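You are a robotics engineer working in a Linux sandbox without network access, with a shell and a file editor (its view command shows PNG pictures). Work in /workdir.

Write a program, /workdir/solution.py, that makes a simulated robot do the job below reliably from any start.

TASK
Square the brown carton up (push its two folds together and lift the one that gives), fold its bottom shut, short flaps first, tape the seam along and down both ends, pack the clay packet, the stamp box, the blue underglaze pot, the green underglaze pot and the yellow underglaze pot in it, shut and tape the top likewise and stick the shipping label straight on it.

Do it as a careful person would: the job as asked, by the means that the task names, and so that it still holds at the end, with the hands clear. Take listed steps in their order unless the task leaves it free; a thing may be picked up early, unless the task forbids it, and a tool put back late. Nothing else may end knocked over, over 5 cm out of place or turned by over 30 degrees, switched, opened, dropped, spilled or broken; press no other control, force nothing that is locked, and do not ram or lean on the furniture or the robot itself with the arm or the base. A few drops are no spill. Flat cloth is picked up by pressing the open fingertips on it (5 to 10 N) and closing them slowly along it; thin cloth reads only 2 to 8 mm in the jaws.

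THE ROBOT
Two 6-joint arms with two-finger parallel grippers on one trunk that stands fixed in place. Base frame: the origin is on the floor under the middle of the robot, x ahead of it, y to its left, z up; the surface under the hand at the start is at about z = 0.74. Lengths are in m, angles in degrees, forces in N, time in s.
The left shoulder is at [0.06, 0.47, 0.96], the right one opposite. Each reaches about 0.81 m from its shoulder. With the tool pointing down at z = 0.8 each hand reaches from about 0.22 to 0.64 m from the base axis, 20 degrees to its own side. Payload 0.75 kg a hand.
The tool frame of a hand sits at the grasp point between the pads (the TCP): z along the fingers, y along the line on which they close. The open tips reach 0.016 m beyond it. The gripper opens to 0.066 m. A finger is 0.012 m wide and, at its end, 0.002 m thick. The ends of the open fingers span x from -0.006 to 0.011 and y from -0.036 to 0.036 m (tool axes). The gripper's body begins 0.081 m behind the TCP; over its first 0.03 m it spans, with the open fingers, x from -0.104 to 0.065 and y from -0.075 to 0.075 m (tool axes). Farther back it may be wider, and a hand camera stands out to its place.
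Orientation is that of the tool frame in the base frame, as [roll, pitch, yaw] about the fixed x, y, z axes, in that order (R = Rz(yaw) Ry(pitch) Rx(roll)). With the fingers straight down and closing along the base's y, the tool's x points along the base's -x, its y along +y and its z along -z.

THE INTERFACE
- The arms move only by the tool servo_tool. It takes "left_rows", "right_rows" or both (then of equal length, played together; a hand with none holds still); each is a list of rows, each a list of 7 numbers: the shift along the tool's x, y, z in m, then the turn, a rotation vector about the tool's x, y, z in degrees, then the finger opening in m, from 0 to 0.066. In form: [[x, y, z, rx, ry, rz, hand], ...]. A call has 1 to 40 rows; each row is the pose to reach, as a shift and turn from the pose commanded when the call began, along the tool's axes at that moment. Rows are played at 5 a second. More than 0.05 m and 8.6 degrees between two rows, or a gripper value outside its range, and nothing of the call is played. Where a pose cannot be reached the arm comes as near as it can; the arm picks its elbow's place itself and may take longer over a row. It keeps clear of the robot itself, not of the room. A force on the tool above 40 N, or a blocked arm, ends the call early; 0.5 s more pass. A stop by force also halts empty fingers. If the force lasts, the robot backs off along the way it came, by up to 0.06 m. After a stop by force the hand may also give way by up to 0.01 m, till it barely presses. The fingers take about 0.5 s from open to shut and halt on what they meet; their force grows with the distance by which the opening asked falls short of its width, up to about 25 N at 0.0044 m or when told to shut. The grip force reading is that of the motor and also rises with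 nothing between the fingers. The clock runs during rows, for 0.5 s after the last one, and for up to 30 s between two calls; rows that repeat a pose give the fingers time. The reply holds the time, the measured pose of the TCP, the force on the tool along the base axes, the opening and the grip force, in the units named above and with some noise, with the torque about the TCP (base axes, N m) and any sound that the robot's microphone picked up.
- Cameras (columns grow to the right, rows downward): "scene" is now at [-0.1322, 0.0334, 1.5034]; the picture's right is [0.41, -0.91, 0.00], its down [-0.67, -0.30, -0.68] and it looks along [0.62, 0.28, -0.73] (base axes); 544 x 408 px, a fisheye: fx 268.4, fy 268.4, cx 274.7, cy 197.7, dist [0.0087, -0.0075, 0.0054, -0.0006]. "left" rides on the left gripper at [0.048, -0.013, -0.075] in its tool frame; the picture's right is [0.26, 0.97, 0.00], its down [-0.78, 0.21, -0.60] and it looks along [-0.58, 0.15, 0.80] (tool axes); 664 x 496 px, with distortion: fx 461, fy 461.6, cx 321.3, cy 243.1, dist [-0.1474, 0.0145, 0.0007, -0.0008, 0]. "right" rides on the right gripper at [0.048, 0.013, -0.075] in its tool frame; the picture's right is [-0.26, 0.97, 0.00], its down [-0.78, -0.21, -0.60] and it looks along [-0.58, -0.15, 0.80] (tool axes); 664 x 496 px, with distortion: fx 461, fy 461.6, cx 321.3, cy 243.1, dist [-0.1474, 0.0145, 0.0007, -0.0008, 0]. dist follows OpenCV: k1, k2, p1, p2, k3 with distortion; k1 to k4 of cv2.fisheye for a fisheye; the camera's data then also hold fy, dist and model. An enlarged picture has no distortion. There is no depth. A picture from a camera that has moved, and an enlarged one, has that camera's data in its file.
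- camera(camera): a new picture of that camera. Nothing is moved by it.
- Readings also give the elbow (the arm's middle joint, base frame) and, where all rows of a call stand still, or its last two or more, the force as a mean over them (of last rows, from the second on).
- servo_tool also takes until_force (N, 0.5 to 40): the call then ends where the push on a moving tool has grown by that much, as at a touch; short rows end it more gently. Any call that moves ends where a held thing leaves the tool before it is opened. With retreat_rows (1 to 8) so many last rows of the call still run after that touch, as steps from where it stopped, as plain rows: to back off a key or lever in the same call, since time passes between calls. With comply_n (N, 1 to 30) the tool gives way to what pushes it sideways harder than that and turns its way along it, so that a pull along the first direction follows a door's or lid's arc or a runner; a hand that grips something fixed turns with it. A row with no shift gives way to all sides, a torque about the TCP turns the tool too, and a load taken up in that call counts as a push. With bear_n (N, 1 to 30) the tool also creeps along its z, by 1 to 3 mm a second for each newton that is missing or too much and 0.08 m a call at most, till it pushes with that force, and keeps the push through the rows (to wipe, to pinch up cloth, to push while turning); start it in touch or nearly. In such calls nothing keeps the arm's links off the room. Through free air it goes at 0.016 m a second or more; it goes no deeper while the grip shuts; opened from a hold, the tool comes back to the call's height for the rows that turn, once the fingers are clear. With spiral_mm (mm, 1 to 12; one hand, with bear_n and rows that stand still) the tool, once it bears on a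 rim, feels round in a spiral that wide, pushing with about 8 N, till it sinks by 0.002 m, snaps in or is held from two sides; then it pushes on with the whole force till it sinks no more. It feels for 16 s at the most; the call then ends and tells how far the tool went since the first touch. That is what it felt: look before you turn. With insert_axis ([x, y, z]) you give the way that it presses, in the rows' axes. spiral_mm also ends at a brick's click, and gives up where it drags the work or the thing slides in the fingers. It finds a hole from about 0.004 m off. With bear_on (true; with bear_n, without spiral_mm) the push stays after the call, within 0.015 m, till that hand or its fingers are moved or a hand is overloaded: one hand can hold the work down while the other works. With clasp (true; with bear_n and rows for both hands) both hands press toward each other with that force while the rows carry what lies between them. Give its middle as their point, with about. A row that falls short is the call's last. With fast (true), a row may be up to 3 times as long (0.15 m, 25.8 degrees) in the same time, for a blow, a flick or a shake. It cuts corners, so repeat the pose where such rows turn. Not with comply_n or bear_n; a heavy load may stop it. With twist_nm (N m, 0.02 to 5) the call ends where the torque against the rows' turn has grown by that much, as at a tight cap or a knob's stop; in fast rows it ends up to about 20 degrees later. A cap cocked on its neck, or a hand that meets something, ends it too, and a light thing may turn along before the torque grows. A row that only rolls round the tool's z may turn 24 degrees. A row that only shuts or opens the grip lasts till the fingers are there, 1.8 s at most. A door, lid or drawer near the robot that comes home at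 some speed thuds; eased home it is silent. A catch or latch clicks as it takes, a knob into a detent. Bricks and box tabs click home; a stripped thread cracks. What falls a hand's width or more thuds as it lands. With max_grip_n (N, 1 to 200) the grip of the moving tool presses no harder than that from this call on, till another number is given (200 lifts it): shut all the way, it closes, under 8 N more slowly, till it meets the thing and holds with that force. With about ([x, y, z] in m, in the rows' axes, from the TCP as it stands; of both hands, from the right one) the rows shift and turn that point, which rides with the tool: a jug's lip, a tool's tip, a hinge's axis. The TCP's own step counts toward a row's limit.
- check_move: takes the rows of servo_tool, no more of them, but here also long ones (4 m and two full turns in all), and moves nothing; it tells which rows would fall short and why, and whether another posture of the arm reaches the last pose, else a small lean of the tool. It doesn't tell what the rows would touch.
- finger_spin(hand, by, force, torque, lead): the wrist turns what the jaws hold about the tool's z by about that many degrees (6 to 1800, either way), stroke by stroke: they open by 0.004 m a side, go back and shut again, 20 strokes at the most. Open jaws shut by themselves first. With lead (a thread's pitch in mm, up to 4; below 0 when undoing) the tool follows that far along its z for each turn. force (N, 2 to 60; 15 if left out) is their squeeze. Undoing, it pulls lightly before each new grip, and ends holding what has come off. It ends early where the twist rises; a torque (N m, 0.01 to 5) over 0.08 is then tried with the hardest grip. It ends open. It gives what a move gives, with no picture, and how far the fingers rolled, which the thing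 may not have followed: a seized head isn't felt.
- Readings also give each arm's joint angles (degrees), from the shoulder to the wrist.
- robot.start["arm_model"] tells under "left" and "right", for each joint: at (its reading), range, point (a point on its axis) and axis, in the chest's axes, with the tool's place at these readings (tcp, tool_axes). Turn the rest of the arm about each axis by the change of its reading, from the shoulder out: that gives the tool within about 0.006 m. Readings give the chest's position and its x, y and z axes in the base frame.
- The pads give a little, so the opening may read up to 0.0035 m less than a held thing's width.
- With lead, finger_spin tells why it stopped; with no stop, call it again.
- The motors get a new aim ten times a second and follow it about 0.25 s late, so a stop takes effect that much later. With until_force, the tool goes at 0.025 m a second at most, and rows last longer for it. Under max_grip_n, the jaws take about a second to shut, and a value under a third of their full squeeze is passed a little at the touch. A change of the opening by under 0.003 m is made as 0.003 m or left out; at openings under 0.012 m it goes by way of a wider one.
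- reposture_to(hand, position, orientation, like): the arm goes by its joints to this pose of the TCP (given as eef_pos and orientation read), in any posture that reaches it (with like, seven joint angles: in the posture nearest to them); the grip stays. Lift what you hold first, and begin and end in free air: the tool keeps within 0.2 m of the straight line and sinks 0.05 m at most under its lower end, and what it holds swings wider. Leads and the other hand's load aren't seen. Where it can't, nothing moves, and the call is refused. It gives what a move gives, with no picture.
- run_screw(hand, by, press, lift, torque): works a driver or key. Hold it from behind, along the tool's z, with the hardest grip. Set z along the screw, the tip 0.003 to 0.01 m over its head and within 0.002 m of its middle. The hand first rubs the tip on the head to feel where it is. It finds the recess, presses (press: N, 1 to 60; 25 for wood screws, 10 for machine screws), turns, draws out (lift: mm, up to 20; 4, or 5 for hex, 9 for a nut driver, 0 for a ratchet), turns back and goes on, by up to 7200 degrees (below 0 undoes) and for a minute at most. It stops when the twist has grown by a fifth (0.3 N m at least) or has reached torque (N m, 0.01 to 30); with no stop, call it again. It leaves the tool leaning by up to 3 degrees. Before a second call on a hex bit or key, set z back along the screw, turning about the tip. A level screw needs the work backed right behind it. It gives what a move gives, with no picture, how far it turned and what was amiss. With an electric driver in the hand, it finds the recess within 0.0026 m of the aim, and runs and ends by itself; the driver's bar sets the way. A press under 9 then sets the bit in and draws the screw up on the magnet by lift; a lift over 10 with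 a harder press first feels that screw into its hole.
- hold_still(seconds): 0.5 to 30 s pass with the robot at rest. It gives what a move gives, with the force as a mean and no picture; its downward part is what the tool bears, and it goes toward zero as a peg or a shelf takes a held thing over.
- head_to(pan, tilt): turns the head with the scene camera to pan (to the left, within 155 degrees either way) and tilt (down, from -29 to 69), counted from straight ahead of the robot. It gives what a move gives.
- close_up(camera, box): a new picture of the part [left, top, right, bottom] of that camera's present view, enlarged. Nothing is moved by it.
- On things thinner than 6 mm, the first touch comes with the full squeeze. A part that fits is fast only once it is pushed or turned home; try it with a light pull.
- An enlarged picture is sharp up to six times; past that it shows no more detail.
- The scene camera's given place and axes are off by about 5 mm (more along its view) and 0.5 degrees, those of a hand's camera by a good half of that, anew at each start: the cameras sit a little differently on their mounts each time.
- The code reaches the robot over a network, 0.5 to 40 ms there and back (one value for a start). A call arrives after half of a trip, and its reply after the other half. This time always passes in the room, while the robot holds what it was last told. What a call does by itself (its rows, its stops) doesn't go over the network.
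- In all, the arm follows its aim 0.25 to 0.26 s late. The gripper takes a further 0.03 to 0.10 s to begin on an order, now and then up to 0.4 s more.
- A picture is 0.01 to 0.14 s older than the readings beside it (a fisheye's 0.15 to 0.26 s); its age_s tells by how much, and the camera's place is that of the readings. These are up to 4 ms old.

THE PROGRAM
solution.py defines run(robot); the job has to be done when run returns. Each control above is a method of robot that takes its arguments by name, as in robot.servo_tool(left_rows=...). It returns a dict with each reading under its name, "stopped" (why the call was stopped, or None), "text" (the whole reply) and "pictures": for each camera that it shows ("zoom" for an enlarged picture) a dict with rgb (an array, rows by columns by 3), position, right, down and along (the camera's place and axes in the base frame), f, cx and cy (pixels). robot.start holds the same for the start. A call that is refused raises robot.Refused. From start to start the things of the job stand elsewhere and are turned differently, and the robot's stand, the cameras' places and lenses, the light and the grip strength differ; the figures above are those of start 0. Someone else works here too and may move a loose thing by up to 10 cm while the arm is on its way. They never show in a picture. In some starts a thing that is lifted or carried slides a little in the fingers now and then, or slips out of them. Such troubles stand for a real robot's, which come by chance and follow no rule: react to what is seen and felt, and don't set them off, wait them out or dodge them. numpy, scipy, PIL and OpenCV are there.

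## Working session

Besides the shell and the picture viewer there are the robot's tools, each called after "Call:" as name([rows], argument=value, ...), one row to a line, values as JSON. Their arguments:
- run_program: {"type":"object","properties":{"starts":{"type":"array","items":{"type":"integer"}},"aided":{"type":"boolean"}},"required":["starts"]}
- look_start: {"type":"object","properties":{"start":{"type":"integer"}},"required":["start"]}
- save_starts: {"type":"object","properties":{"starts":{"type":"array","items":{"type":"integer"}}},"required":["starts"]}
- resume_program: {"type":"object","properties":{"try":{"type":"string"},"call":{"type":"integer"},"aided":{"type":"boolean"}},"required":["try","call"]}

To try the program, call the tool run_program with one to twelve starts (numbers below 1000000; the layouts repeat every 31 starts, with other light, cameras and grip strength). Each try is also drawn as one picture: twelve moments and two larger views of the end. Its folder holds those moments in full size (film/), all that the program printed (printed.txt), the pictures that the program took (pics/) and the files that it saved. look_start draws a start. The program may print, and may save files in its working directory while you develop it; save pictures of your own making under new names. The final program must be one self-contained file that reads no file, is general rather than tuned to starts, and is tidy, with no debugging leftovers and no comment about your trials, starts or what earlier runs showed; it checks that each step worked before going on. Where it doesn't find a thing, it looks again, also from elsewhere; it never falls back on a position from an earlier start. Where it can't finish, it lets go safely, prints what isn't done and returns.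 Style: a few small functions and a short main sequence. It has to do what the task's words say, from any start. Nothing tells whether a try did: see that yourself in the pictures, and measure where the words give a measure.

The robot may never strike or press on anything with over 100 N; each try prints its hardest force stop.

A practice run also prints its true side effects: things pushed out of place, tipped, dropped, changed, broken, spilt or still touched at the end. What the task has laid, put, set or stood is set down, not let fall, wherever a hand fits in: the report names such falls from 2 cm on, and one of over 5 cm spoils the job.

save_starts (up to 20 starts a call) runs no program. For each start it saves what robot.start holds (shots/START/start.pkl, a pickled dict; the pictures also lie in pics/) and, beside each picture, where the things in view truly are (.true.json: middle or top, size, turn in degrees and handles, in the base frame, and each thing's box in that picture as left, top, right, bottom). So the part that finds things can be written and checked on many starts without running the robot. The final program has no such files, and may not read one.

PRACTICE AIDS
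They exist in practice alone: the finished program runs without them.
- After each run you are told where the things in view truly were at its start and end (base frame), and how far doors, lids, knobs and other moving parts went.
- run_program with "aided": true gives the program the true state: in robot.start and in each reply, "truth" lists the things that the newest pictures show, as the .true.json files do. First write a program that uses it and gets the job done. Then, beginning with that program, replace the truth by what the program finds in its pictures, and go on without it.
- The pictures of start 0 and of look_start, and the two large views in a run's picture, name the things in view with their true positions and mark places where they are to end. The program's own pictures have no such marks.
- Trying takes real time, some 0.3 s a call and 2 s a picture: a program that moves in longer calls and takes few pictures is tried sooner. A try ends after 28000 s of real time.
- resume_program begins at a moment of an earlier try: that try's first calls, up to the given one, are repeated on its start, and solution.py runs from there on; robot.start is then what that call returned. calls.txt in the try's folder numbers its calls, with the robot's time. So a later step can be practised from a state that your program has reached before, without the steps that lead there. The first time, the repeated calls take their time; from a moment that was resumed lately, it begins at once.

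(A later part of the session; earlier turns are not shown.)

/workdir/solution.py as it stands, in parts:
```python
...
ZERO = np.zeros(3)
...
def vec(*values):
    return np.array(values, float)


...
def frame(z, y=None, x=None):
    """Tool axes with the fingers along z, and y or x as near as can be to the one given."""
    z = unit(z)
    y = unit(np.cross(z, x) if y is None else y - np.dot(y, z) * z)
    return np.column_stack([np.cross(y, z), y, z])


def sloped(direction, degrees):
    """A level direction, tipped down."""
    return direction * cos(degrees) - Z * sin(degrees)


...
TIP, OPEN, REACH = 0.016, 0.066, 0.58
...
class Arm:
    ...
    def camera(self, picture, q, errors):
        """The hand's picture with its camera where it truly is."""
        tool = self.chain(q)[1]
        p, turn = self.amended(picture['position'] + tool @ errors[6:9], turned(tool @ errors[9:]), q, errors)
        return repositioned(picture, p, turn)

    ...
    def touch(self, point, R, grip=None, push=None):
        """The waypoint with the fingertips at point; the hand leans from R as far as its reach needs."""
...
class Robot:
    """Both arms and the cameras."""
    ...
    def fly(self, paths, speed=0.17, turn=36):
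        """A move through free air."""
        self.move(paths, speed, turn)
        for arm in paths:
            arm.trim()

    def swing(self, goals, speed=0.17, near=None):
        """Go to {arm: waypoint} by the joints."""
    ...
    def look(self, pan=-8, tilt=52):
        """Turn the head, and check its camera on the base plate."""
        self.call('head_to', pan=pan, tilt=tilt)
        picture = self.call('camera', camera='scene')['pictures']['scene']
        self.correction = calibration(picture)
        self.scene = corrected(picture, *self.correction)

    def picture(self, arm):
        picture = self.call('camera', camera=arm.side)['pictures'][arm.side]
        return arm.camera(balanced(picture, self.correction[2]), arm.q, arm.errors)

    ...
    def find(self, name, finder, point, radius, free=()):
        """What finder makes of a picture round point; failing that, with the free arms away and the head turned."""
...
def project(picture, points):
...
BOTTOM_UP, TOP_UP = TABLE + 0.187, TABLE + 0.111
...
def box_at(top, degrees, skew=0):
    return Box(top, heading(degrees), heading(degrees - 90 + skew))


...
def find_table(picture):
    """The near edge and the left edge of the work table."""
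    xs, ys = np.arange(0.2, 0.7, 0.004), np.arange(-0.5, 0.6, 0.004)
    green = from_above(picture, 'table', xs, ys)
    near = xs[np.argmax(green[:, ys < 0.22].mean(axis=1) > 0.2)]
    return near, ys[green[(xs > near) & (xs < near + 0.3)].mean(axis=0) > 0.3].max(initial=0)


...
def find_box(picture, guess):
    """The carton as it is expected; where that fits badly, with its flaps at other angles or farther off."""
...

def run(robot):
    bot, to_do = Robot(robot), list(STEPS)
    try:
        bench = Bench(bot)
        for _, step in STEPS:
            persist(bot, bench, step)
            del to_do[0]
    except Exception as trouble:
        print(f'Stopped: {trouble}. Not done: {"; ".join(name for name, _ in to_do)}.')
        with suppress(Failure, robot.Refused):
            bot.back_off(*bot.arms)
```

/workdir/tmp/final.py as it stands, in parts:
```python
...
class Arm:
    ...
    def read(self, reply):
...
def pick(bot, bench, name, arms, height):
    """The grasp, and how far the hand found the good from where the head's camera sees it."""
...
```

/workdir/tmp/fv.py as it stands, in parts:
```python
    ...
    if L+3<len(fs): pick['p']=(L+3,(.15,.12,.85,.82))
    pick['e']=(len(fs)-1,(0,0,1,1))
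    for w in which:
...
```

View /workdir/tmp/m.png

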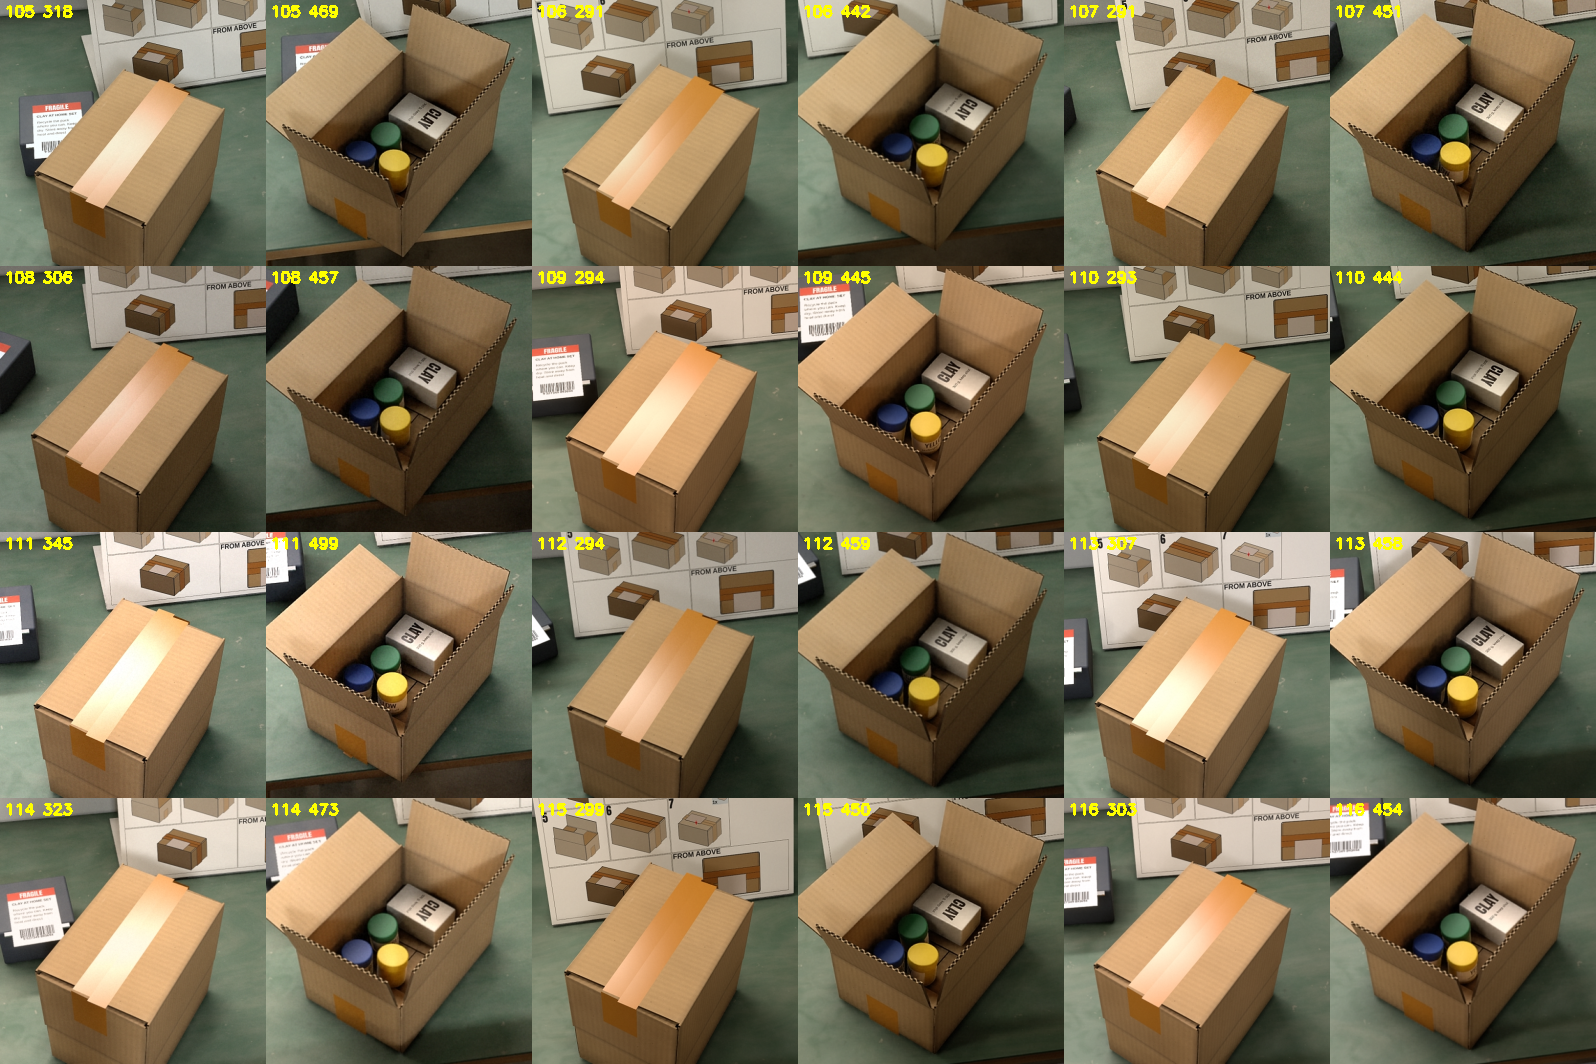

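```bash
cd /workdir; python3 - <<'E'
import re
s=open('tmp/fv.py').read()
s=s.replace("    pick['e']=","    if L+2<len(fs): pick['s']=(L+2,(.1,.25,.9,.8))\n    pick['e']=")
open('tmp/fv.py','w').write(s)
E
python3 tmp/fv.py 136 266 s; cat dev/f.sh; cat dev/dbg.py; cat dev/final.py
```

```text
#!/bin/bash
# f.sh LAST|- [FIRST|-] [RUN:CALL ...] : build the full sequence; LAST '=' runs only the resumed step
cd /workdir; l=$1; f=$2; shift; shift; dev/b.sh full "$@"; printf "\nFIRST='%s'; LAST='%s'\n" "${f/-/}" "${l/-/}" >> solution.py

# ---- DEV ONLY
import builtins, json, pickle, sys
np.set_printoptions(precision=4, suppress=True, linewidth=200)
LOG = None
RESUME = None
CHECK = 0
def log(*a):
    global LOG
    if LOG is None: LOG = open('log.txt', 'w')
    builtins.print(*a, file=LOG, flush=True)
def where():
    import traceback; return '>'.join(f.name for f in traceback.extract_stack() if 'solution' in f.filename and f.name not in('run','main','play','move','call','where','<lambda>','<genexpr>'))
def mm(v): return ','.join(str(int(round(x * 1000))) for x in v)
def ii(v): return ','.join(str(int(round(x))) for x in v)
Arm.__str__ = lambda s: f"{s.side[0].upper()} p{mm(s.p)} e{mm(s.p-s.goal.p)} r{ii(rotvec(s.R@s.goal.R.T))} f{ii(s.force)} w{s.width*1000:.0f} q{ii(s.q)} |"
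_Robot = Robot
class Robot(_Robot):
    tag = bench = trace = None; cams = ()
    def snap(s, cam='scene'): return s.call('camera', camera=cam)['pictures'][cam]
    def __init__(s, api):
        s.n = 0; s.last = api.start; s.quiet = False; s.mem = {}; s.heard = []
        if RESUME:
            s.api = api; r0 = api.start if 'left_eef_pos' in api.start else api.hold_still(seconds=.5); st = min(pickle.loads(RESUME), key=lambda st: sum(norm(st[k]['p'] - r0[k + '_eef_pos']) for k in ('left', 'right'))); s.n = st['n'] + (r0 is not api.start); s.mem = st['mem']
            s.left, s.right = Arm.__new__(Arm), Arm.__new__(Arm); s.arms = (s.left, s.right)
            for a, k in zip(s.arms, ('left', 'right')): a.hold(0, ZERO, ZERO); a.errors = np.zeros(12); a.__dict__.update(st[k]); a.goal = Way(*a.goal); a.goal_q = a.q + a.errors[:6]; a.__dict__.setdefault('as_read', (a.p, a.R))
            s.scene = dict(st['scene'], rgb=np.zeros((408, 544, 3), np.uint8)); s.correction = st.get('correction', (ZERO, np.eye(3), np.ones(3, np.float32)))
            if st.get('bench'):
                s.bench = Bench.__new__(Bench); s.bench.__dict__.update(dict(tube=None, box=None)); s.bench.__dict__.update({k: ({'tube': Tube, 'box': Box}.get(k, Place)(*v) if isinstance(v, tuple) else {n: Good(*p[:3], GOODS[n][p[3] if len(p) > 3 else 0]) for n, p in v.items()} if isinstance(v, dict) else v) for k, v in st['bench'].items()}, bot=s)
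                s.bench.__dict__.setdefault('gun_home', s.bench.gun)
        else: super().__init__(api)
        s.sf = open('state.pkl', 'wb'); s.tf = open('truth.pkl', 'wb')
    def save(s):
        st = dict(n=s.n, mem=s.mem, scene={k: v for k, v in (s.scene or {}).items() if k != 'rgb'}, correction=s.correction, bench=s.bench and {k: (tuple(v) if isinstance(v, tuple) else {n: (*p[:3], int(p.kind is not GOODS[n][0])) for n, p in v.items()} if isinstance(v, dict) else v) for k, v in s.bench.__dict__.items() if k != 'bot'}, **{a.side: dict(a.__dict__, goal=tuple(a.goal)) for a in s.arms})
        pickle.dump(st, s.sf); s.sf.flush()
    def call(s, name, **kw):
        if name == 'servo_tool' and CHECK:
            t = s.api.check_move(**{k: v for k, v in kw.items() if k.endswith('rows')})['text']
            if 'short' in t.replace('no row falls short','') or CHECK>1: log('   ? ', s.n + 1, where(), t[:400].replace('\n',' '))
        s.save(); s.n += 1
        r = s.last = super().call(name, **kw)
        if name in ('camera', 'close_up'):
            for k, p in r['pictures'].items(): pickle.dump(dict(n=s.n, cam=k, tag=s.tag, truth=r.get('truth'), pic=dict(p, rgb=cv2.imencode('.png', p['rgb'])[1]), correction=s.correction, arms=[(a.p, a.R, a.width, a.q) for a in s.arms]), s.tf); s.tf.flush()
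        if name == 'servo_tool':
            extra = [l for l in r['text'].split('\n') if l and not l.startswith(('t:', 'left', 'right', 'chest', 'head', 'stops so far', 'truth'))]
            if extra: log('   !', s.n, where(), *[e[:300] for e in extra])
        return r
    def play(s, steps, options):
        for a in steps[0]:
            q = a.goal_q
            for i, st in enumerate(steps):
                q2 = a.solve(st[a].p, st[a].R, q)
                if q2 is None: log('   ! no IK', s.n + 1, a.side, i, mm(st[a].p), 'd', round(norm(st[a].p - st[a].R @ Z * HAND - a.shoulder), 3), where()); break
                if np.abs(q2 - q).max() > 40: log('   ! jump', s.n + 1, a.side, i, ii(q), ii(q2))
                q = q2
        ok = super().play(steps, options)
        if not s.quiet or ok or s.trace: log(s.n, *steps[0])
        if s.trace: s.zoom(s.bench.box.top, s.trace); s.st(s.bench.box, '   '); [s.snap(c) for c in s.cams]
        return ok
    def truth(s):
        t = s.last.get('truth') or []
        return {x['name']: x for x in t}
    def angles(s):
        T = s.truth()
        log('   T', ' '.join(sorted(''.join(w[0] for w in k.split()[2:4]) + '=' + str(round(t['now'])) for k, t in T.items() if 'now' in t)), *[(mm(t.get('centre', t.get('top'))), t.get('yaw'), t.get('tilt')) for k, t in T.items() if k in ('brown carton', 'brown carton inside')])
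    def st(s, box, k=''):
        T = s.truth(); B = lambda p: mm([(np.array(p) - box.top) @ a for a in (box.t, box.s, Z)])
        log(k, *[n[0] + ':' + B(T['brown carton ' + n + ' wall']['centre']) for n in ('left', 'right') if 'brown carton ' + n + ' wall' in T], *[a.side[0].upper() + B(a.tip()) + ' e' + mm(a.p - a.goal.p) for a in s.arms],
            ' '.join(sorted(''.join(w[0] for w in k.split()[2:4]) + '=' + str(round(t['now'])) for k, t in T.items() if 'now' in t and 'back wall' not in k and 'right wall' not in k)))
    def gun(s):
        t = s.truth().get('red tape gun'); log('   G', t and {k: v for k, v in t.items() if k in ('centre', 'yaw', 'tilt', 'handles', 'foot_top_z')})
    def parts(s, word='carton'):
        for k, t in s.truth().items():
            if word in k: log('   P', k, *[t[x] for x in ('centre', 'top', 'size', 'yaw', 'tilt', 'now', 'foot_top_z') if x in t])
def rep(b,box,k=''):
    R=b.right; g=b.truth().get('red tape gun'); T=b.truth()
    ang=' '.join(sorted(''.join(w[0] for w in n.split()[2:4])+'='+str(round(t['now'])) for n,t in T.items() if 'now' in t and 'back wall' not in n and 'right wall' not in n))
    B=lambda p:mm([(np.array(p)-box.top)@a for a in(box.t,box.s,Z)])
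    if not g: return log(k,'no gun',ang)
    h=np.array(g['handles'][0]); d=unit(np.array(g['centre'])-h); G0=R.R@GUN_GRIP.R.T; gz=unit(np.cross(d,G0[:,1])); gx=cos(11)*d-sin(11)*np.cross(gz,d); gy=np.cross(gz,gx)
    e=d@R.R; log(k,'pv',round(54-np.degrees(np.arctan2(e[0],e[2]))),round(np.degrees(np.arcsin(e[1]))+11),'true',B(h+gx*.235+gy*ROLLER[1]),'be',round(np.degrees(np.arctan2(-gx[2],-gx@box.t))),'ln',round(np.degrees(np.arcsin(gx@box.s))),'f',ii([R.force@a for a in(box.t,box.s,Z)]),*[n[0]+':'+B(T['brown carton '+n+' wall']['centre']) for n in('left',) if 'brown carton '+n+' wall' in T],*[x for x in ang.split() if 5<int(x[3:])<87])
def loadpic(f):
    p = json.load(open(f[:-4] + '.json')); p['rgb'] = cv2.imread(f)[..., ::-1].copy()
    for k in ('position', 'right', 'down', 'along'): p[k] = np.array(p[k])
    return p
def run(api):
    b = Robot(api)
    try: main(b)
    except Failure as e:
        import traceback; log('FAILURE', e, [(f.name, f.lineno) for f in traceback.extract_tb(e.__traceback__)][1:])
    finally: b.save()
def true_goods(b):
    b.snap(); out={}
    for k,t in b.truth().items():
        n=k.replace(' underglaze','')
        if n in GOODS: out[n]=Place(np.array(t['centre']),t['yaw'] if 'pot' not in n else 90)
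    return out
def true_box(b,z=None,near=110):
    b.snap(); T=b.truth(); C=lambda n:T.get('brown carton'+n) and np.array(T['brown carton'+n]['centre'])
    f,k,l,r=C(''),C(' back wall'),C(' left wall'),C(' right wall')
    if f is not None and k is not None: c=(f+k)/2; az=azimuth(f-k)+90
    elif l is not None and r is not None: c=(l+r)/2; az=azimuth(l-r)
    else: log('   no walls',[n for n in T if 'carton' in n]); return Box(*b.mem['box'])
    box=box_at(level(c,z or c[2]+.052),near+wrap(az-near,180)); b.mem['box']=tuple(box); log('   box',mm(box.top),round(azimuth(box.t),1),'c',mm(c),*([round(azimuth(l-r)%180,1)] if l is not None and r is not None else [])); return box
def true_roller(b,box):
    b.snap(); R=b.right; g=b.truth().get('red tape gun')
    h=np.array(g['handles'][0]); d=unit(np.array(g['centre'])-h); G0=R.R@GUN_GRIP.R.T; gz=unit(np.cross(d,G0[:,1])); gx=cos(11)*d-sin(11)*np.cross(gz,d); gy=np.cross(gz,gx)
    return (h+gx*.235+gy*ROLLER[1]-box.top)@np.column_stack([box.t,box.s,Z])

def _tube(b):
    T=b.truth(); t=T.get('brown carton'); a=[(x['now'] if 'back' not in k else 180-x['now']) for k,x in T.items() if k.endswith('wall') and 'now' in x]
    return t and a and Tube(level(t['centre'],TABLE),t['yaw'],a[0])
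def _box(T,guess):
    C=lambda n:T.get('brown carton'+n) and np.array(T['brown carton'+n]['centre']); y=(T.get('brown carton') or T.get('brown carton inside') or {}).get('yaw')
    a=[(x['now'] if 'back' not in k else 180-x['now']) for k,x in T.items() if k.endswith('wall') and 'now' in x]
    if y is None or not a: return None
    up=1 if guess.top[2]>.9 else -1; u=heading(y); n=heading(y+90*up); v=heading(y+a[0]*up)
    cs=[c+d for c,d in((C(''),v*.075+n*.00175),(C(' back wall'),-v*.075-n*.00175),(C(' left wall'),u*.1117),(C(' right wall'),-u*.1117)) if c is not None]
    A=lambda v,near:v*np.sign(v@near)
    return Box(level(np.mean(cs,axis=0),guess.top[2]),A(u,guess.t),A(v,guess.s))
def see_tube(s,*a,f=Bench.see_tube):
    b=s.bot; b.tag=('tube',tuple(s.tube))
    try: x=f(s,*a)
    finally: b.tag=None
    t=_tube(b); log(b.n,'tube',mm(x.p),ii(x[1:]),*(['err',mm((x.p-t.p)[:2]),ii([x.yaw-t.yaw,x.angle-t.angle])] if t else [])); return x
def see_box(s,long,short,*a,f=Bench.see_box,**k):
    b=s.bot; L=np.broadcast_to(long,2); b.tag=('box',tuple(s.box._replace(flaps=(L[0],short,L[1],short))))
    try: x=f(s,long,short,*a,**k)
    finally: b.tag=None
    t=_box(b.truth(),x); log(b.n,'box',mm(x.top),round(azimuth(x.t)),'skew',round(skew(x)),*(['err',mm((x.top-t.top)[:2]),ii([azimuth(x.t)-azimuth(t.t),skew(x)-skew(t)])] if t else []),ii(x.flaps),flapstr(b)); return x
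def flapstr(b): return ' '.join(sorted(''.join(w[0] for w in k.split()[2:4])+'='+str(round(t['now'])) for k,t in b.truth().items() if 'now' in t and 'wall' not in k and abs(t['now'])>2))
Bench.see_tube=see_tube; Bench.see_box=see_box
def far_view(b,box):
    R=b.right; w=R.touch(box.top-box.t*.21+Z*.02,frame(sloped(box.t,80),x=-box.t),OPEN,ZERO)
    b.swing({R:R.touch(w.p+Z*.09,w.R,OPEN,ZERO)}); b.fly({R:w}); b.snap('right'); b.rest(*b.arms); b.zoom(box.top-Z*.04,.17)
def lab(b):
    t=b.truth().get('shipping label'); L=b.left
    log('   L',t and (mm(t['centre']),t['yaw'],t.get('tilt'),t.get('foot_top_z'),'tool',mm((np.array(t['centre'])-L.tip())@L.R)),'tip',mm(L.tip()),'e',mm(L.p-L.goal.p),'w',round(L.width*1e4))
#!/usr/bin/env python3
# builds the final file from the parts, without the development calls
import ast,glob,re,sys
src=''.join(open(f).read() for f in sorted(glob.glob('/workdir/dev/p?_*.py')))
DEV={'log','rep','lab','bot.angles','bot.snap','bot.st','bot.zoom'}
lines=src.split('\n'); kill=[]
for n in ast.walk(ast.parse(src)):
    if isinstance(n,ast.Expr) and isinstance(n.value,ast.Call) and ast.unparse(n.value.func) in DEV:
        assert n.lineno==n.end_lineno,n.lineno
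        kill.append((n.lineno-1,n.col_offset,n.end_col_offset))
for i,a,b in sorted(kill,reverse=True): lines[i]=lines[i][:a]+lines[i][b:]
hit={k[0] for k in kill}
for i in hit: assert not lines[i].strip(' ;'),lines[i]
out='\n'.join(l for i,l in enumerate(lines) if i not in hit)
sys.path.insert(0,'/workdir/dev'); from wrap import wrap; out=wrap(out,True)
tree=ast.parse(out)
import builtins
defined={n.name for n in ast.walk(tree) if isinstance(n,(ast.FunctionDef,ast.ClassDef))}|{n.id for n in ast.walk(tree) if isinstance(n,ast.Name) and isinstance(n.ctx,ast.Store)}|{n.arg for n in ast.walk(tree) if isinstance(n,ast.arg)}|{(a.asname or a.name) for n in ast.walk(tree) if isinstance(n,(ast.Import,ast.ImportFrom)) for a in n.names}|{n.name for n in ast.walk(tree) if isinstance(n,ast.ExceptHandler)}
used={n.id for n in ast.walk(tree) if isinstance(n,ast.Name) and isinstance(n.ctx,ast.Load)}|{n.attr for n in ast.walk(tree) if isinstance(n,ast.Attribute)}
print('undefined',{n.id for n in ast.walk(tree) if isinstance(n,ast.Name)}-defined-set(dir(builtins)),'unused',defined-used-{'_',None,'__init__','run'})
for f in ast.walk(tree):
    if isinstance(f,ast.FunctionDef):
        st={n.id for n in ast.walk(f) if isinstance(n,ast.Name) and isinstance(n.ctx,ast.Store)}|{a.arg for a in f.args.args}; ld={n.id for n in ast.walk(f) if isinstance(n,ast.Name) and isinstance(n.ctx,ast.Load)}
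        if st-ld-{'_','self'}: print('  unused in',f.name,st-ld-{'_'})
L=out.split('\n'); print(len(L),'lines; over 120:',sum(len(l)>120 for l in L),'over 140:',sum(len(l)>140 for l in L),'functions',sum(isinstance(n,ast.FunctionDef) for n in ast.walk(tree)))
open(sys.argv[1] if len(sys.argv)>1 else '/workdir/solution.py','w').write(out)
```

View /workdir/tmp/m.png

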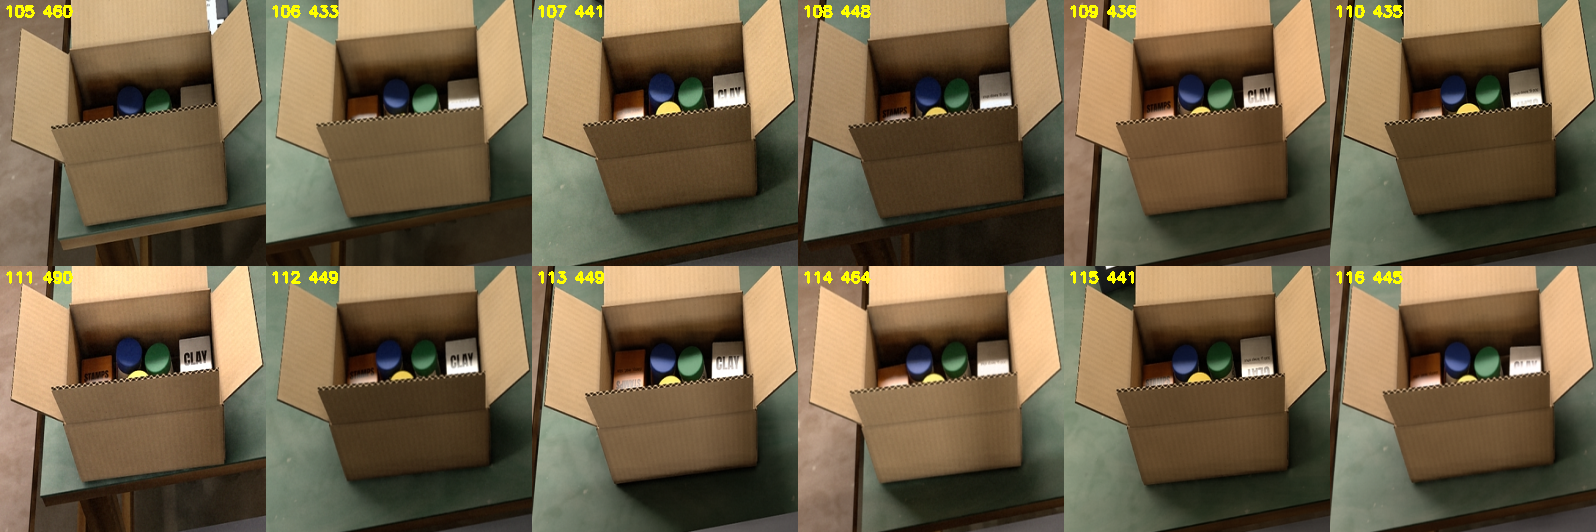

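```bash
cd /workdir; cat dev/p0_base.py
```

```text
"""Set a flat carton up, tape its bottom, pack it, tape its top and stick the label on.

The steps are listed in STEPS, at the end of the file. Things are found by fitting their outlines to the pictures,
and the arms are led by a model of their soft joints. Lengths are in m, angles in degrees and forces in N.
"""
from collections import namedtuple
from contextlib import suppress
from functools import partial
from itertools import chain, product

import cv2
import numpy as np
from scipy.optimize import least_squares
from scipy.spatial.transform import Rotation

TABLE = 0.74
X, Y, Z = np.eye(3)
ZERO = np.zeros(3)


class Failure(Exception):
    """A step did not work."""


class Blocked(Failure):
    """An arm has met something."""


class Astray(Failure):
    """The tape gun has left its way."""


class Dropped(Failure):
    """What a hand carried has slipped out of it."""


# ---------------------------------------------------------------- geometry

def vec(*values):
    return np.array(values, float)


def norm(v):
    return float(np.linalg.norm(v))


def unit(v):
    return np.asarray(v, float) / norm(v)


def cos(degrees):
    return np.cos(np.radians(degrees))


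def sin(degrees):
    return np.sin(np.radians(degrees))


def wrap(degrees, period=360):
    return (degrees + period / 2) % period - period / 2


def heading(degrees):
    return X * cos(degrees) + Y * sin(degrees)


def azimuth(v):
    return float(np.degrees(np.arctan2(v[1], v[0])))


def level(p, z=0.0):
    return vec(p[0], p[1], z)


def turned(rotvec):
    return Rotation.from_rotvec(rotvec, degrees=True).as_matrix()


def rot(axis, degrees):
    return turned(unit(axis) * degrees)


def rotvec(R):
    return Rotation.from_matrix(R).as_rotvec(degrees=True)


def frame(z, y=None, x=None):
    """Tool axes with the fingers along z, and y or x as near as can be to the one given."""
    z = unit(z)
    y = unit(np.cross(z, x) if y is None else y - np.dot(y, z) * z)
    return np.column_stack([np.cross(y, z), y, z])


def sloped(direction, degrees):
    """A level direction, tipped down."""
    return direction * cos(degrees) - Z * sin(degrees)


DOWN = frame(-Z, Y)


# ---------------------------------------------------------------- arms

UPPER_ARM, FOREARM, HAND, BEND = 0.3058, 0.3, 0.1997, 11.27
TIP, OPEN, REACH = 0.016, 0.066, 0.58
JOINT_RANGE = np.array([[-172, 172], [-100, 68], [5, 175], [-172, 172], [-102, 124], [-172, 172]])
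STIFFNESS = vec(75, 230, 160, 100, 170, 12)
FRICTION = vec(0.25, 0.5, 0.38, 0.14, 0.12, 0.38)
SAG = vec(0, 0.4, 0.1, 0, 0, 0)

# A waypoint: place, axes, opening, and the force that the hand is to exert. None keeps what was.
Way = namedtuple('Way', 'p R grip push', defaults=(None,) * 4)


class Arm:
    """The readings, the aim and the kinematics of one arm."""

    def __init__(self, side, reply):
        self.side, self.sign = side, 1 if side == 'left' else -1
        self.shoulder = vec(0.06, 0.47 * self.sign, 0.96)
        self.errors = np.zeros(12)  # of the joints' readings, of the camera's place and of its axes
        self.hold(0, ZERO, ZERO)
        self.read(reply)
        self.aim_here(min(self.width, OPEN))

    def read(self, reply):
        key = self.side + '_'
        if key + 'eef_pos' in reply:
            self.as_read = (np.array(reply[key + 'eef_pos']), Rotation.from_euler('xyz', reply[key + 'orientation'], degrees=True).as_matrix())
            self.force = np.array(reply[key + 'contact_force'])
            self.width = reply[key + 'width']
            self.q = np.array(reply[key + 'joint angles'])[[0, 1, 3, 4, 5, 6]]
            self.p, self.R = self.amended(*self.as_read, self.q, self.errors)

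    def amended(self, p, R, q, errors):
        """The true place and axes of something on the hand that is read at p, R."""
        (p0, R0), (p1, R1) = self.chain(q)[:2], self.chain(q + errors[:6])[:2]
        return p1 + R1 @ R0.T @ (p - p0), R1 @ R0.T @ R

    def camera(self, picture, q, errors):
        """The hand's picture with its camera where it truly is."""
        tool = self.chain(q)[1]
        p, turn = self.amended(picture['position'] + tool @ errors[6:9], turned(tool @ errors[9:]), q, errors)
        return repositioned(picture, p, turn)

    def hold(self, weight, middle, lever):
        """The weight in the hand, its middle and the point that pushes (tool axes)."""
        self.weight, self.middle, self.lever = weight, middle, lever

    def aim_here(self, grip):
        self.goal = Way(self.p, self.R, grip, ZERO)
        self.command = self.as_read
        self.goal_q, self.slack = self.q + self.errors[:6], np.zeros(6)

    def chain(self, q):
        """The tool's place and axes, the joints' axes and a point on each."""
        base = rot(Z, -self.sign * q[0])
        elbow = self.shoulder + base @ rot(Y, q[1] + BEND) @ Z * UPPER_ARM
        fore = base @ rot(Y, q[1] + q[2])
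        wrist = elbow + fore @ Z * FOREARM
        roll = fore @ rot(Z, -self.sign * q[3])
        R = roll @ rot(Y, q[4]) @ rot(Z, -self.sign * q[5])
        axes = [-self.sign * Z, base @ Y, base @ Y, -self.sign * fore @ Z, roll @ Y, -self.sign * R @ Z]
        return wrist + R @ Z * HAND, R, np.array(axes), np.array([self.shoulder] * 2 + [elbow] + [wrist] * 3)

    def solve(self, p, R, near=None):
        """Joint angles for a pose (those nearest to near, else with the wrist bent down), or None."""
        w = p - R @ Z * HAND - self.shoulder
        d = norm(w)
        if not 0.1 < d < UPPER_ARM + FOREARM - 0.003:
            return None
        lean = np.degrees(np.arctan2(norm(w[:2]), w[2]))
        upper = lean - np.degrees(np.arccos((UPPER_ARM ** 2 + d * d - FOREARM ** 2) / (2 * UPPER_ARM * d))) - BEND
        fore = lean + np.degrees(np.arccos((FOREARM ** 2 + d * d - UPPER_ARM ** 2) / (2 * FOREARM * d)))
        M = (rot(Z, azimuth(w)) @ rot(Y, fore)).T @ R
        found = []
        for s in (1, -1):
            q = vec(-self.sign * azimuth(w), upper, fore - upper, -self.sign * azimuth(s * M[:, 2]),
                    s * np.degrees(np.arccos(np.clip(M[2, 2], -1, 1))), -self.sign * azimuth(s * M[2] * (-1, 1, 1)))
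            if np.all((q - self.errors[:6] > JOINT_RANGE[:, 0]) & (q - self.errors[:6] < JOINT_RANGE[:, 1])):
                found.append(q)
        return min(found, key=lambda q: q[4] < 0 if near is None else norm(q - near), default=None)

    def compensate(self, way):
        """The pose to command so that the soft joints come to rest at way and exert its push."""
        q = self.solve(way.p, way.R, self.goal_q)
        if q is None:
            return self.amended(way.p, way.R, self.goal_q, -self.errors)
        self.slack = np.clip(self.slack + (q - self.goal_q) * 4, -FRICTION, FRICTION)
        self.goal_q = q
        _, _, axes, points = self.chain(q)
        torque = sum(np.sum(axes * np.cross(way.p + way.R @ at - points, force), axis=1)
                     for at, force in ((self.lever, way.push), (self.middle, Z * self.weight)))
        return self.chain(q - self.errors[:6] + self.slack - SAG + np.degrees(torque / STIFFNESS))[:2]

    def trim(self, gain=0.8):
        """Take what the free arm misses its goal by as an offset of the command."""
        p, R = self.command
        self.command = (p + gain * (self.p - self.goal.p), turned(gain * rotvec(self.R @ self.goal.R.T)) @ R)

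    def tip(self):
        return self.p + self.R @ Z * TIP

    def reaches(self, way):
        """Whether the arm gets there at ease, with its wrist bent down."""
        if not 0.2 < norm(way.p - way.R @ Z * HAND - self.shoulder) < 0.594:
            return False
        q = self.solve(way.p, way.R)
        return q is not None and q[1] < 66.5 and 15 < q[4] < 118 and abs(q[5]) < 150

    def touch(self, point, R, grip=None, push=None):
        """The waypoint with the fingertips at point; the hand leans from R as far as its reach needs."""
        axis = np.cross(R @ Z, point - self.shoulder)
        for lean in range(45):
            leant = rot(axis, lean) @ R
            wrist = point - leant @ Z * (HAND + TIP) - self.shoulder
            if norm(wrist) < REACH + min(0, 0.15 * (wrist[2] + 0.03)):
                break
        return Way(point - leant @ Z * TIP, leant, grip, push)


def between(a, b, t):
    return Way(a.p + (b.p - a.p) * t, turned(rotvec(b.R @ a.R.T) * t) @ a.R, b.grip, a.push + (b.push - a.push) * t)


def at_tip(point, R, grip=None, push=None, across=0.0):
    """The waypoint that puts the fingertips (or the point across from their middle) at point."""
    return Way(point - R @ vec(0, across, TIP), R, grip, push)


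class Robot:
    """Both arms and the cameras."""

    def __init__(self, api):
        self.api = api
        self.left, self.right = Arm('left', api.start), Arm('right', api.start)
        self.arms = (self.left, self.right)
        self.scene, self.correction, self.heard = None, None, []

    def call(self, name, **arguments):
        reply = getattr(self.api, name)(**arguments)
        for arm in self.arms:
            arm.read(reply)
        self.heard += [sound for line in reply['text'].splitlines() if line.startswith('heard:') for sound in line[6:].replace(',', ' ').split()]
        return reply

    def gets_through(self, paths, speed=0.08, turn=30, **options):
        """Play {arm: waypoints} together, waypoint by waypoint. False if the arms were stopped."""
        paths = {arm: [path] if isinstance(path, Way) else list(path) for arm, path in paths.items()}
        steps, last = [], {arm: arm.goal for arm in paths}
        for i in range(max(map(len, paths.values()))):
            ends = {arm: Way(*(old if new is None else new for new, old in zip(path[min(i, len(path) - 1)], last[arm])))
                    for arm, path in paths.items()}
            seconds = max(max(norm(ends[a].p - last[a].p) / speed, norm(rotvec(ends[a].R @ last[a].R.T)) / turn,
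                              norm(ends[a].push - last[a].push) / 15) for a in paths)
            count = max(1, int(np.ceil(seconds * 5 - 1e-6)))
            steps += [{a: between(last[a], ends[a], (k + 1) / count) for a in paths} for k in range(count)]
            last = ends
        while steps:
            part, steps = steps[:32], steps[32:]
            stopped = self.play(part, options)
            if stopped and 'held thing' not in stopped:
                return False
            if stopped and any(arm.weight and arm.side in stopped for arm in paths):
                raise Dropped('a thing slipped out of the hand')
            if stopped:
                misses = [sum(norm(step[arm].p - arm.p) + norm(step[arm].R - arm.R) / 10 for arm in paths) for step in part]
                steps = part[np.argmin(misses) + 1:] + steps
        return True

    def play(self, steps, options):
        tracks = {arm: [(*arm.compensate(step[arm]), step[arm].grip) for step in steps] for arm in steps[0]}
        gap = max(max(norm(t[0][0] - a.command[0]) / 0.045, norm(rotvec(t[0][1] @ a.command[1].T)) / 8)
                  for a, t in tracks.items())
        rows = {}
        for arm, track in tracks.items():
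            p0, R0 = arm.command
            first = [(*between(Way(p0, R0, 0, ZERO), Way(*track[0][:2], 0, ZERO), k / np.ceil(gap))[:2], track[0][2])
                     for k in range(1, int(np.ceil(gap)))]
            rows[arm.side + '_rows'] = [[*map(float, R0.T @ (p - p0)), *map(float, rotvec(R0.T @ R)), float(grip)]
                                        for p, R, grip in first + track]
        reply = self.call('servo_tool', **rows, **options)
        if 'the measured one' in (reply['stopped'] or ''):
            for arm in self.arms:
                arm.command = arm.as_read
        for arm, track in tracks.items():
            arm.goal, arm.command = steps[-1][arm], track[-1][:2]
            if reply['stopped']:
                arm.aim_here(arm.goal.grip)
            elif abs(arm.q[3] - arm.goal_q[3]) > 120:
                arm.goal_q = arm.q + arm.errors[:6]
        return reply['stopped']

    def move(self, paths, speed=0.08, turn=30, **options):
        if not self.gets_through(paths, speed, turn, **options):
            raise Blocked('an arm met something on its way')

    def fly(self, paths, speed=0.17, turn=36):
        """A move through free air."""
        self.move(paths, speed, turn)
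        for arm in paths:
            arm.trim()

    def swing(self, goals, speed=0.17, near=None):
        """Go to {arm: waypoint} by the joints."""
        goals = {arm: arm.touch(way.p + way.R @ Z * TIP, *way[1:]) if arm.solve(way.p, way.R) is None else way for arm, way in goals.items()}
        ends = {arm: arm.solve(way.p, way.R, near) for arm, way in goals.items()}
        if any(q is None for q in ends.values()):
            raise Failure('a pose is out of reach')
        poses = {arm: [arm.chain(arm.goal_q + (q - arm.goal_q) * t)[:2] for t in np.linspace(0, 1, 201)]
                 for arm, q in ends.items()}
        pace = np.max([[max(norm(b[0] - a[0]) / speed, norm(rotvec(b[1] @ a[1].T)) / 36) for a, b in zip(ps, ps[1:])]
                       for ps in poses.values()], axis=0).cumsum()
        marks = np.searchsorted(pace, np.linspace(0, pace[-1], int(pace[-1] * 5.5) + 2)[1:] - 1e-9) + 1
        self.fly({arm: [Way(*ps[k], goals[arm].grip, goals[arm].push) for k in marks] for arm, ps in poses.items()},
                 speed * 1.1, 39)

    def look(self, pan=-8, tilt=52):
        """Turn the head, and check its camera on the base plate."""
        self.call('head_to', pan=pan, tilt=tilt)
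        picture = self.call('camera', camera='scene')['pictures']['scene']
        self.correction = calibration(picture)
        self.scene = corrected(picture, *self.correction)

    def picture(self, arm):
        picture = self.call('camera', camera=arm.side)['pictures'][arm.side]
        return arm.camera(balanced(picture, self.correction[2]), arm.q, arm.errors)

    def zoom(self, point, radius):
        """An enlarged picture from the head's camera of what lies within radius of point."""
        u, v = project(self.scene, point)[0]
        half = radius / norm(point - self.scene['position']) * self.scene['f']
        height, width = self.scene['rgb'].shape[:2]
        box = [max(0, u - half), max(0, v - half), min(width - 1, u + half), min(height - 1, v + half)]
        return corrected(self.call('close_up', camera='scene', box=[int(b) for b in box])['pictures']['zoom'], *self.correction)

    def rest(self, *arms):
        """Take these arms up and out of the way."""
        goals = {arm: Way(vec(0.3, 0.47 * arm.sign, 1.08), DOWN, OPEN, ZERO) for arm in arms}
        if all(norm(arm.goal.p - way.p) < 0.001 for arm, way in goals.items()):
            return
        low = [arm for arm in arms if arm.goal.p[2] < 1.0]
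        if low:
            self.fly({arm: arm.touch(level(arm.tip(), min(1.02, arm.p[2] + 0.12)), arm.goal.R, None, ZERO) for arm in low})
        self.swing(goals)

    def back_off(self, *arms):
        """Set down what these hands hold, open them, draw them back the way they point and take them away."""
        for arm in arms:
            if arm.weight:
                arm.hold(0, ZERO, ZERO)
                self.gets_through({arm: Way(level(arm.p, TABLE + 0.03), arm.R, None, ZERO)}, 0.04, until_force=14)
        self.gets_through({arm: [Way(arm.p, arm.R, min(OPEN, arm.width + 0.025), ZERO)] * 4 + [arm.touch(arm.tip() - arm.R @ Z * 0.06 + Z * 0.02, arm.R)]
                           for arm in arms}, 0.06, max_grip_n=200)
        self.rest(*arms)

    def find(self, name, finder, point, radius, free=()):
        """What finder makes of a picture round point; failing that, with the free arms away and the head turned."""
        for attempt in range(3):
            if attempt:
                if free:
                    self.rest(*free)
                self.look(-8 + 12 * (-1) ** attempt, 52 + 2 * attempt)
            found = finder(self.zoom(point, radius + 0.05 * attempt))
            if found:
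                return found
        raise Failure(f'the {name} is not to be seen')


# ---------------------------------------------------------------- cameras

def lens(picture):
    matrix = np.array([[picture['f'], 0, picture['cx']], [0, picture.get('fy', picture['f']), picture['cy']], [0, 0, 1]])
    axes = np.array([picture['right'], picture['down'], picture['along']], float)
    return matrix, np.array(picture.get('dist', np.zeros(5)), float), axes


def repositioned(picture, position, turn):
    return dict(picture, position=position, **{axis: turn @ picture[axis] for axis in ('right', 'down', 'along')})


def project(picture, points):
    matrix, dist, axes = lens(picture)
    q = (np.reshape(points, (-1, 3)) - picture['position']) @ axes.T
    flat = q[:, :2] / np.maximum(q[:, 2:], 1e-3)
    if picture.get('model') == 'fisheye':
        return cv2.fisheye.distortPoints(flat[:, None], matrix, dist)[:, 0]
    r2 = np.minimum(np.sum(flat ** 2, axis=1, keepdims=True), 2)
    return flat * (1 + dist[0] * r2 + dist[1] * r2 ** 2) * matrix.diagonal()[:2] + matrix[:2, 2]


def rays(picture, pixels):
    matrix, dist, axes = lens(picture)
    undistort = cv2.fisheye.undistortPoints if picture.get('model') == 'fisheye' else cv2.undistortPoints
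    flat = undistort(np.array(pixels, float).reshape(-1, 1, 2), matrix, dist)[:, 0]
    return flat @ axes[:2] + axes[2]


def on_level(picture, pixels, z):
    d = rays(picture, pixels)
    return picture['position'] + d * ((z - picture['position'][2]) / d[:, 2:])
```

```bash
cd /workdir; cp solution.py dev/old/final_r136.py; grep -n "def station" -A12 solution.py; grep -n "^class Bench" -A110 solution.py; grep -n "far_view" dev/*.py | cut -c1-200
```

```text
964:    def station(self, z):
965-        """Where the carton is shut and taped."""
966-        return box_at(vec(max(0.39, self.near + 0.09), -0.09, z), 138)
967-
968-    def packing_place(self):
969-        x = max(0.36, self.near + 0.08)
970-        return box_at(vec(x, 0.06 + (x - 0.36) / 2, TOP_UP), 90)
971-
972-    def seek(self, picture, name):
973-        last = self.goods.get(name)
974-
975-        def allowed(p):
976-            on_table = 0.2 < p[0] < self.near + 0.43 and -0.35 < p[1] < self.left
917:class Bench:
918-    """What has been seen of the table and the things on it."""
919-
920-    def __init__(self, bot):
921-        self.bot, self.goods, self.tube, self.box = bot, {}, None, None
922-        bot.rest(*bot.arms)
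923-        bot.look()
924-        self.near, self.left = find_table(bot.scene)
925-        self.see_label()
926-        self.gun_home = self.see_gun()
927-        self.see_flat()
928-
929-    def see_label(self):
930-        self.label = self.bot.find('label', find_label, vec(self.near + 0.33, self.left - 0.18, LABEL_LEVEL),
931-                                   0.22, [self.bot.left])
932-        return self.label
933-
934-    def see_gun(self):
935-        self.gun = self.bot.find('tape gun', find_gun, vec(self.near + 0.23, self.left - 0.84, TABLE),
936-                                 0.3, [self.bot.right])
937-        return self.gun
938-
939-    def see_flat(self):
940-        self.flat = self.bot.find('carton', lambda picture: find_flat(picture, self.near, self.left),
941-                                  vec(self.near + 0.19, self.left - 0.5, TABLE), 0.38, self.bot.arms)
942-        return self.flat
943-
944-    def see_tube(self, spread):
945-        self.bot.rest(*self.bot.arms)
946-        self.tube = self.bot.find('carton', lambda picture: find_tube(picture, self.tube, spread),
947-                                  self.tube.p + heading(self.tube.yaw) * 0.05, 0.28)
948-        return self.tube
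949-
950-    def see_box(self, long, short, free=None):
951-        """Look at the upright carton, whose flaps should stand at these angles; the free arms (else both) make way."""
952-        self.bot.rest(*(self.bot.arms if free is None else free))
953-        far, near = np.broadcast_to(long, 2)
954-        guess = self.box._replace(flaps=(far, short, near, short))
955-        self.box = self.bot.find('carton', lambda picture: find_box(picture, guess), guess.top - Z * 0.05, 0.24)
956-        return self.box
957-
958-    def see_carton(self):
959-        if self.box:
960-            self.see_box(self.box.flaps[::2], self.box.flaps[1::2].mean())
961-        elif self.tube:
962-            self.see_tube(vec(0.02, 0.02, 8, 30))
963-
964-    def station(self, z):
965-        """Where the carton is shut and taped."""
966-        return box_at(vec(max(0.39, self.near + 0.09), -0.09, z), 138)
967-
968-    def packing_place(self):
969-        x = max(0.36, self.near + 0.08)
970-        return box_at(vec(x, 0.06 + (x - 0.36) / 2, TOP_UP), 90)
971-
972-    def seek(self, picture, name):
973-        last = self.goods.get(name)
974-
975-        def allowed(p):
976-            on_table = 0.2 < p[0] < self.near + 0.43 and -0.35 < p[1] < self.left
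977-            return ((on_table or (last and norm((p - last.p)[:2]) < 0.14))
978-                    and clearance(level(p, TABLE), self.blocks(name)[1:]) > 0.005
979-                    and norm(p - level(self.feeder().p, p[2])) > 0.055)
980-        return find_good(picture, GOODS[name] if last else GOODS[name][:1], allowed)
981-
982-    def see_goods(self):
983-        picture = self.bot.zoom(vec(self.near + 0.2, self.left - 0.22, TABLE), 0.34)
984-        for name in GOODS:
985-            self.goods[name] = self.seek(picture, name) or self.see_good(name)
986-
987-    def see_good(self, name, free=()):
988-        last = self.goods.get(name)
989-        point, radius = (last.p, 0.2) if last else (vec(self.near + 0.2, self.left - 0.3, TABLE), 0.4)
990-        self.goods[name] = self.bot.find(name, lambda picture: self.seek(picture, name), point, radius, free)
991-        return self.goods[name]
992-
993-    def feeder(self):
994-        return Block(self.label.p + heading(self.label.yaw) * 0.014, self.label.yaw, 0.145, 0.12, 0.078)
995-
996-    def blocks(self, but=None):
997-        """The feeder, the part of the next table that is in use, and the goods."""
998-        in_use = [Block(vec(self.near + x + 0.3, self.left + y + 0.3, 0), 0, 0.6, 0.6, height)
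999-                  for x, y, height in ((0.13, 0.245, 0.1), (0.195, 0.16, 0.08))]
1000-        return [self.feeder(), *in_use] + [Block(good.p, good.yaw, *good.kind[:3])
1001-                                           for name, good in self.goods.items() if name != but]
1002-
1003-
1004-# ---------------------------------------------------------------- checking the arms by their cameras
1005-
1006-# Where each hand's camera looks at the goods from, and how it is rolled.
1007-VIEWS = {'left': ((0.25, 0.5, 1.05, 90), (0.4, 0.35, 1.05, 120), (0.35, 0.05, 1.1, 90), (0.25, 0.35, 1.05, -120),
1008-                  (0.25, 0.1, 1.05, -120), (0.4, 0.5, 1.1, -60), (0.6, 0.5, 1.05, -60)),
1009-         'right': ((0.25, -0.2, 1.1, -90), (0.45, -0.3, 1.05, -60), (0.45, -0.15, 1.05, -60), (0.6, -0.25, 1.05, 60),
1010-                   (0.25, 0, 1.05, -150), (0.25, -0.05, 1.05, 90), (0.25, -0.25, 1.05, 120))}
1011-# The usual size of each of an arm's errors.
1012-DOUBT = vec(1.2, 0.4, 0.4, 3, 1.5, 1.5, 0.003, 0.003, 0.003, 0.3, 0.3, 0.3)
1013-
1014-
1015-def viewpoint(arm, view, target):
1016-    place, mount, along = vec(*view[:3]), vec(0.048, -0.013 * arm.sign, -0.075), vec(-0.58, 0.15 * arm.sign, 0.8)
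1017-    R = frame(target - place, x=Z) @ rot(Z, view[3]) @ frame(along, x=X).T
1018-    return Way(place - R @ mount, R, OPEN, ZERO)
1019-
1020-
1021-def top_of(good):
1022-    return level(good.p, TABLE + good.kind.height)
1023-
1024-
1025-def pixel_of(picture, good, span):
1026-    seen = fit_good(picture, [good.kind], [good], span, good.kind)
1027-    return project(picture, top_of(seen))[0] if seen else vec(np.nan, np.nan)
dev/all.py:2336:def far_view(b,box):
dev/dbg.py:133:def far_view(b,box):
dev/e23.py:13:    far_view(b,B.box)
dev/e29.py:2:    B=b.bench; b.look(-8,35); b.zoom(vec(.79,-.2,.93),.2); b.look(); far_view(b,B.see_box(90,90))
dev/mockx.py:19:S.far_view=lambda *a:None
```

```bash
cd /workdir; cat > tmp/insp_tail.py <<'E'


def run(robot):
    robot.start.update(robot.hold_still(seconds=0.5))
    bot = Robot(robot)
    bot.look()
    near, left = find_table(bot.scene)
    guess = box_at(vec(max(0.39, near + 0.09), -0.09, TOP_UP), 138)._replace(flaps=(90, 90, 90, 90))
    box = bot.find('carton', lambda picture: find_box(picture, guess), guess.top - Z * 0.05, 0.24)
    R = bot.right
    w = R.touch(box.top - box.t * .21 + Z * .03, frame(sloped(box.t, 80), x=-box.t), OPEN, ZERO)
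    bot.swing({R: R.touch(w.p + Z * .09, w.R, OPEN, ZERO)})
    bot.fly({R: w})
    p = bot.picture(R)
    # the far wall, straightened: 1 mm = 2 px
    u, v = np.meshgrid(np.linspace(-.09, .09, 360), np.linspace(.02, -.13, 300))
    pts = box.top - box.t * .1135 + u[..., None] * box.s + v[..., None] * Z
    px = project(p, pts).reshape(300, 360, 2).astype(np.float32)
    raw = robot.camera(camera='right')['pictures']['right']['rgb']
    cv2.imwrite('far.png', cv2.remap(raw, px[..., 0], px[..., 1], cv2.INTER_LINEAR)[..., ::-1])
E
python3 - <<'E'
s=open('/workdir/dev/old/final_r136.py').read()
s=s[:s.index('\n\ndef run(robot):')]+open('/workdir/tmp/insp_tail.py').read()
open('/workdir/solution.py','w').write(s)
E
for s in 105 106 107 108 109 110 111 112 113 114 115 116; do echo $s $(tail -1 runs/136_start$s/calls.txt); done
```

```text
105 547 1152.8 s close_up
106 519 1109.6 s close_up
107 529 1119.7 s close_up
108 533 1115.6 s close_up
109 523 1110.5 s close_up
110 522 1122.9 s close_up
111 574 1206.9 s close_up
112 536 1120.9 s close_up
113 606 1268.8 s close_up
114 549 1162.7 s close_up
115 526 1092.6 s close_up
116 531 1126.3 s close_up
```

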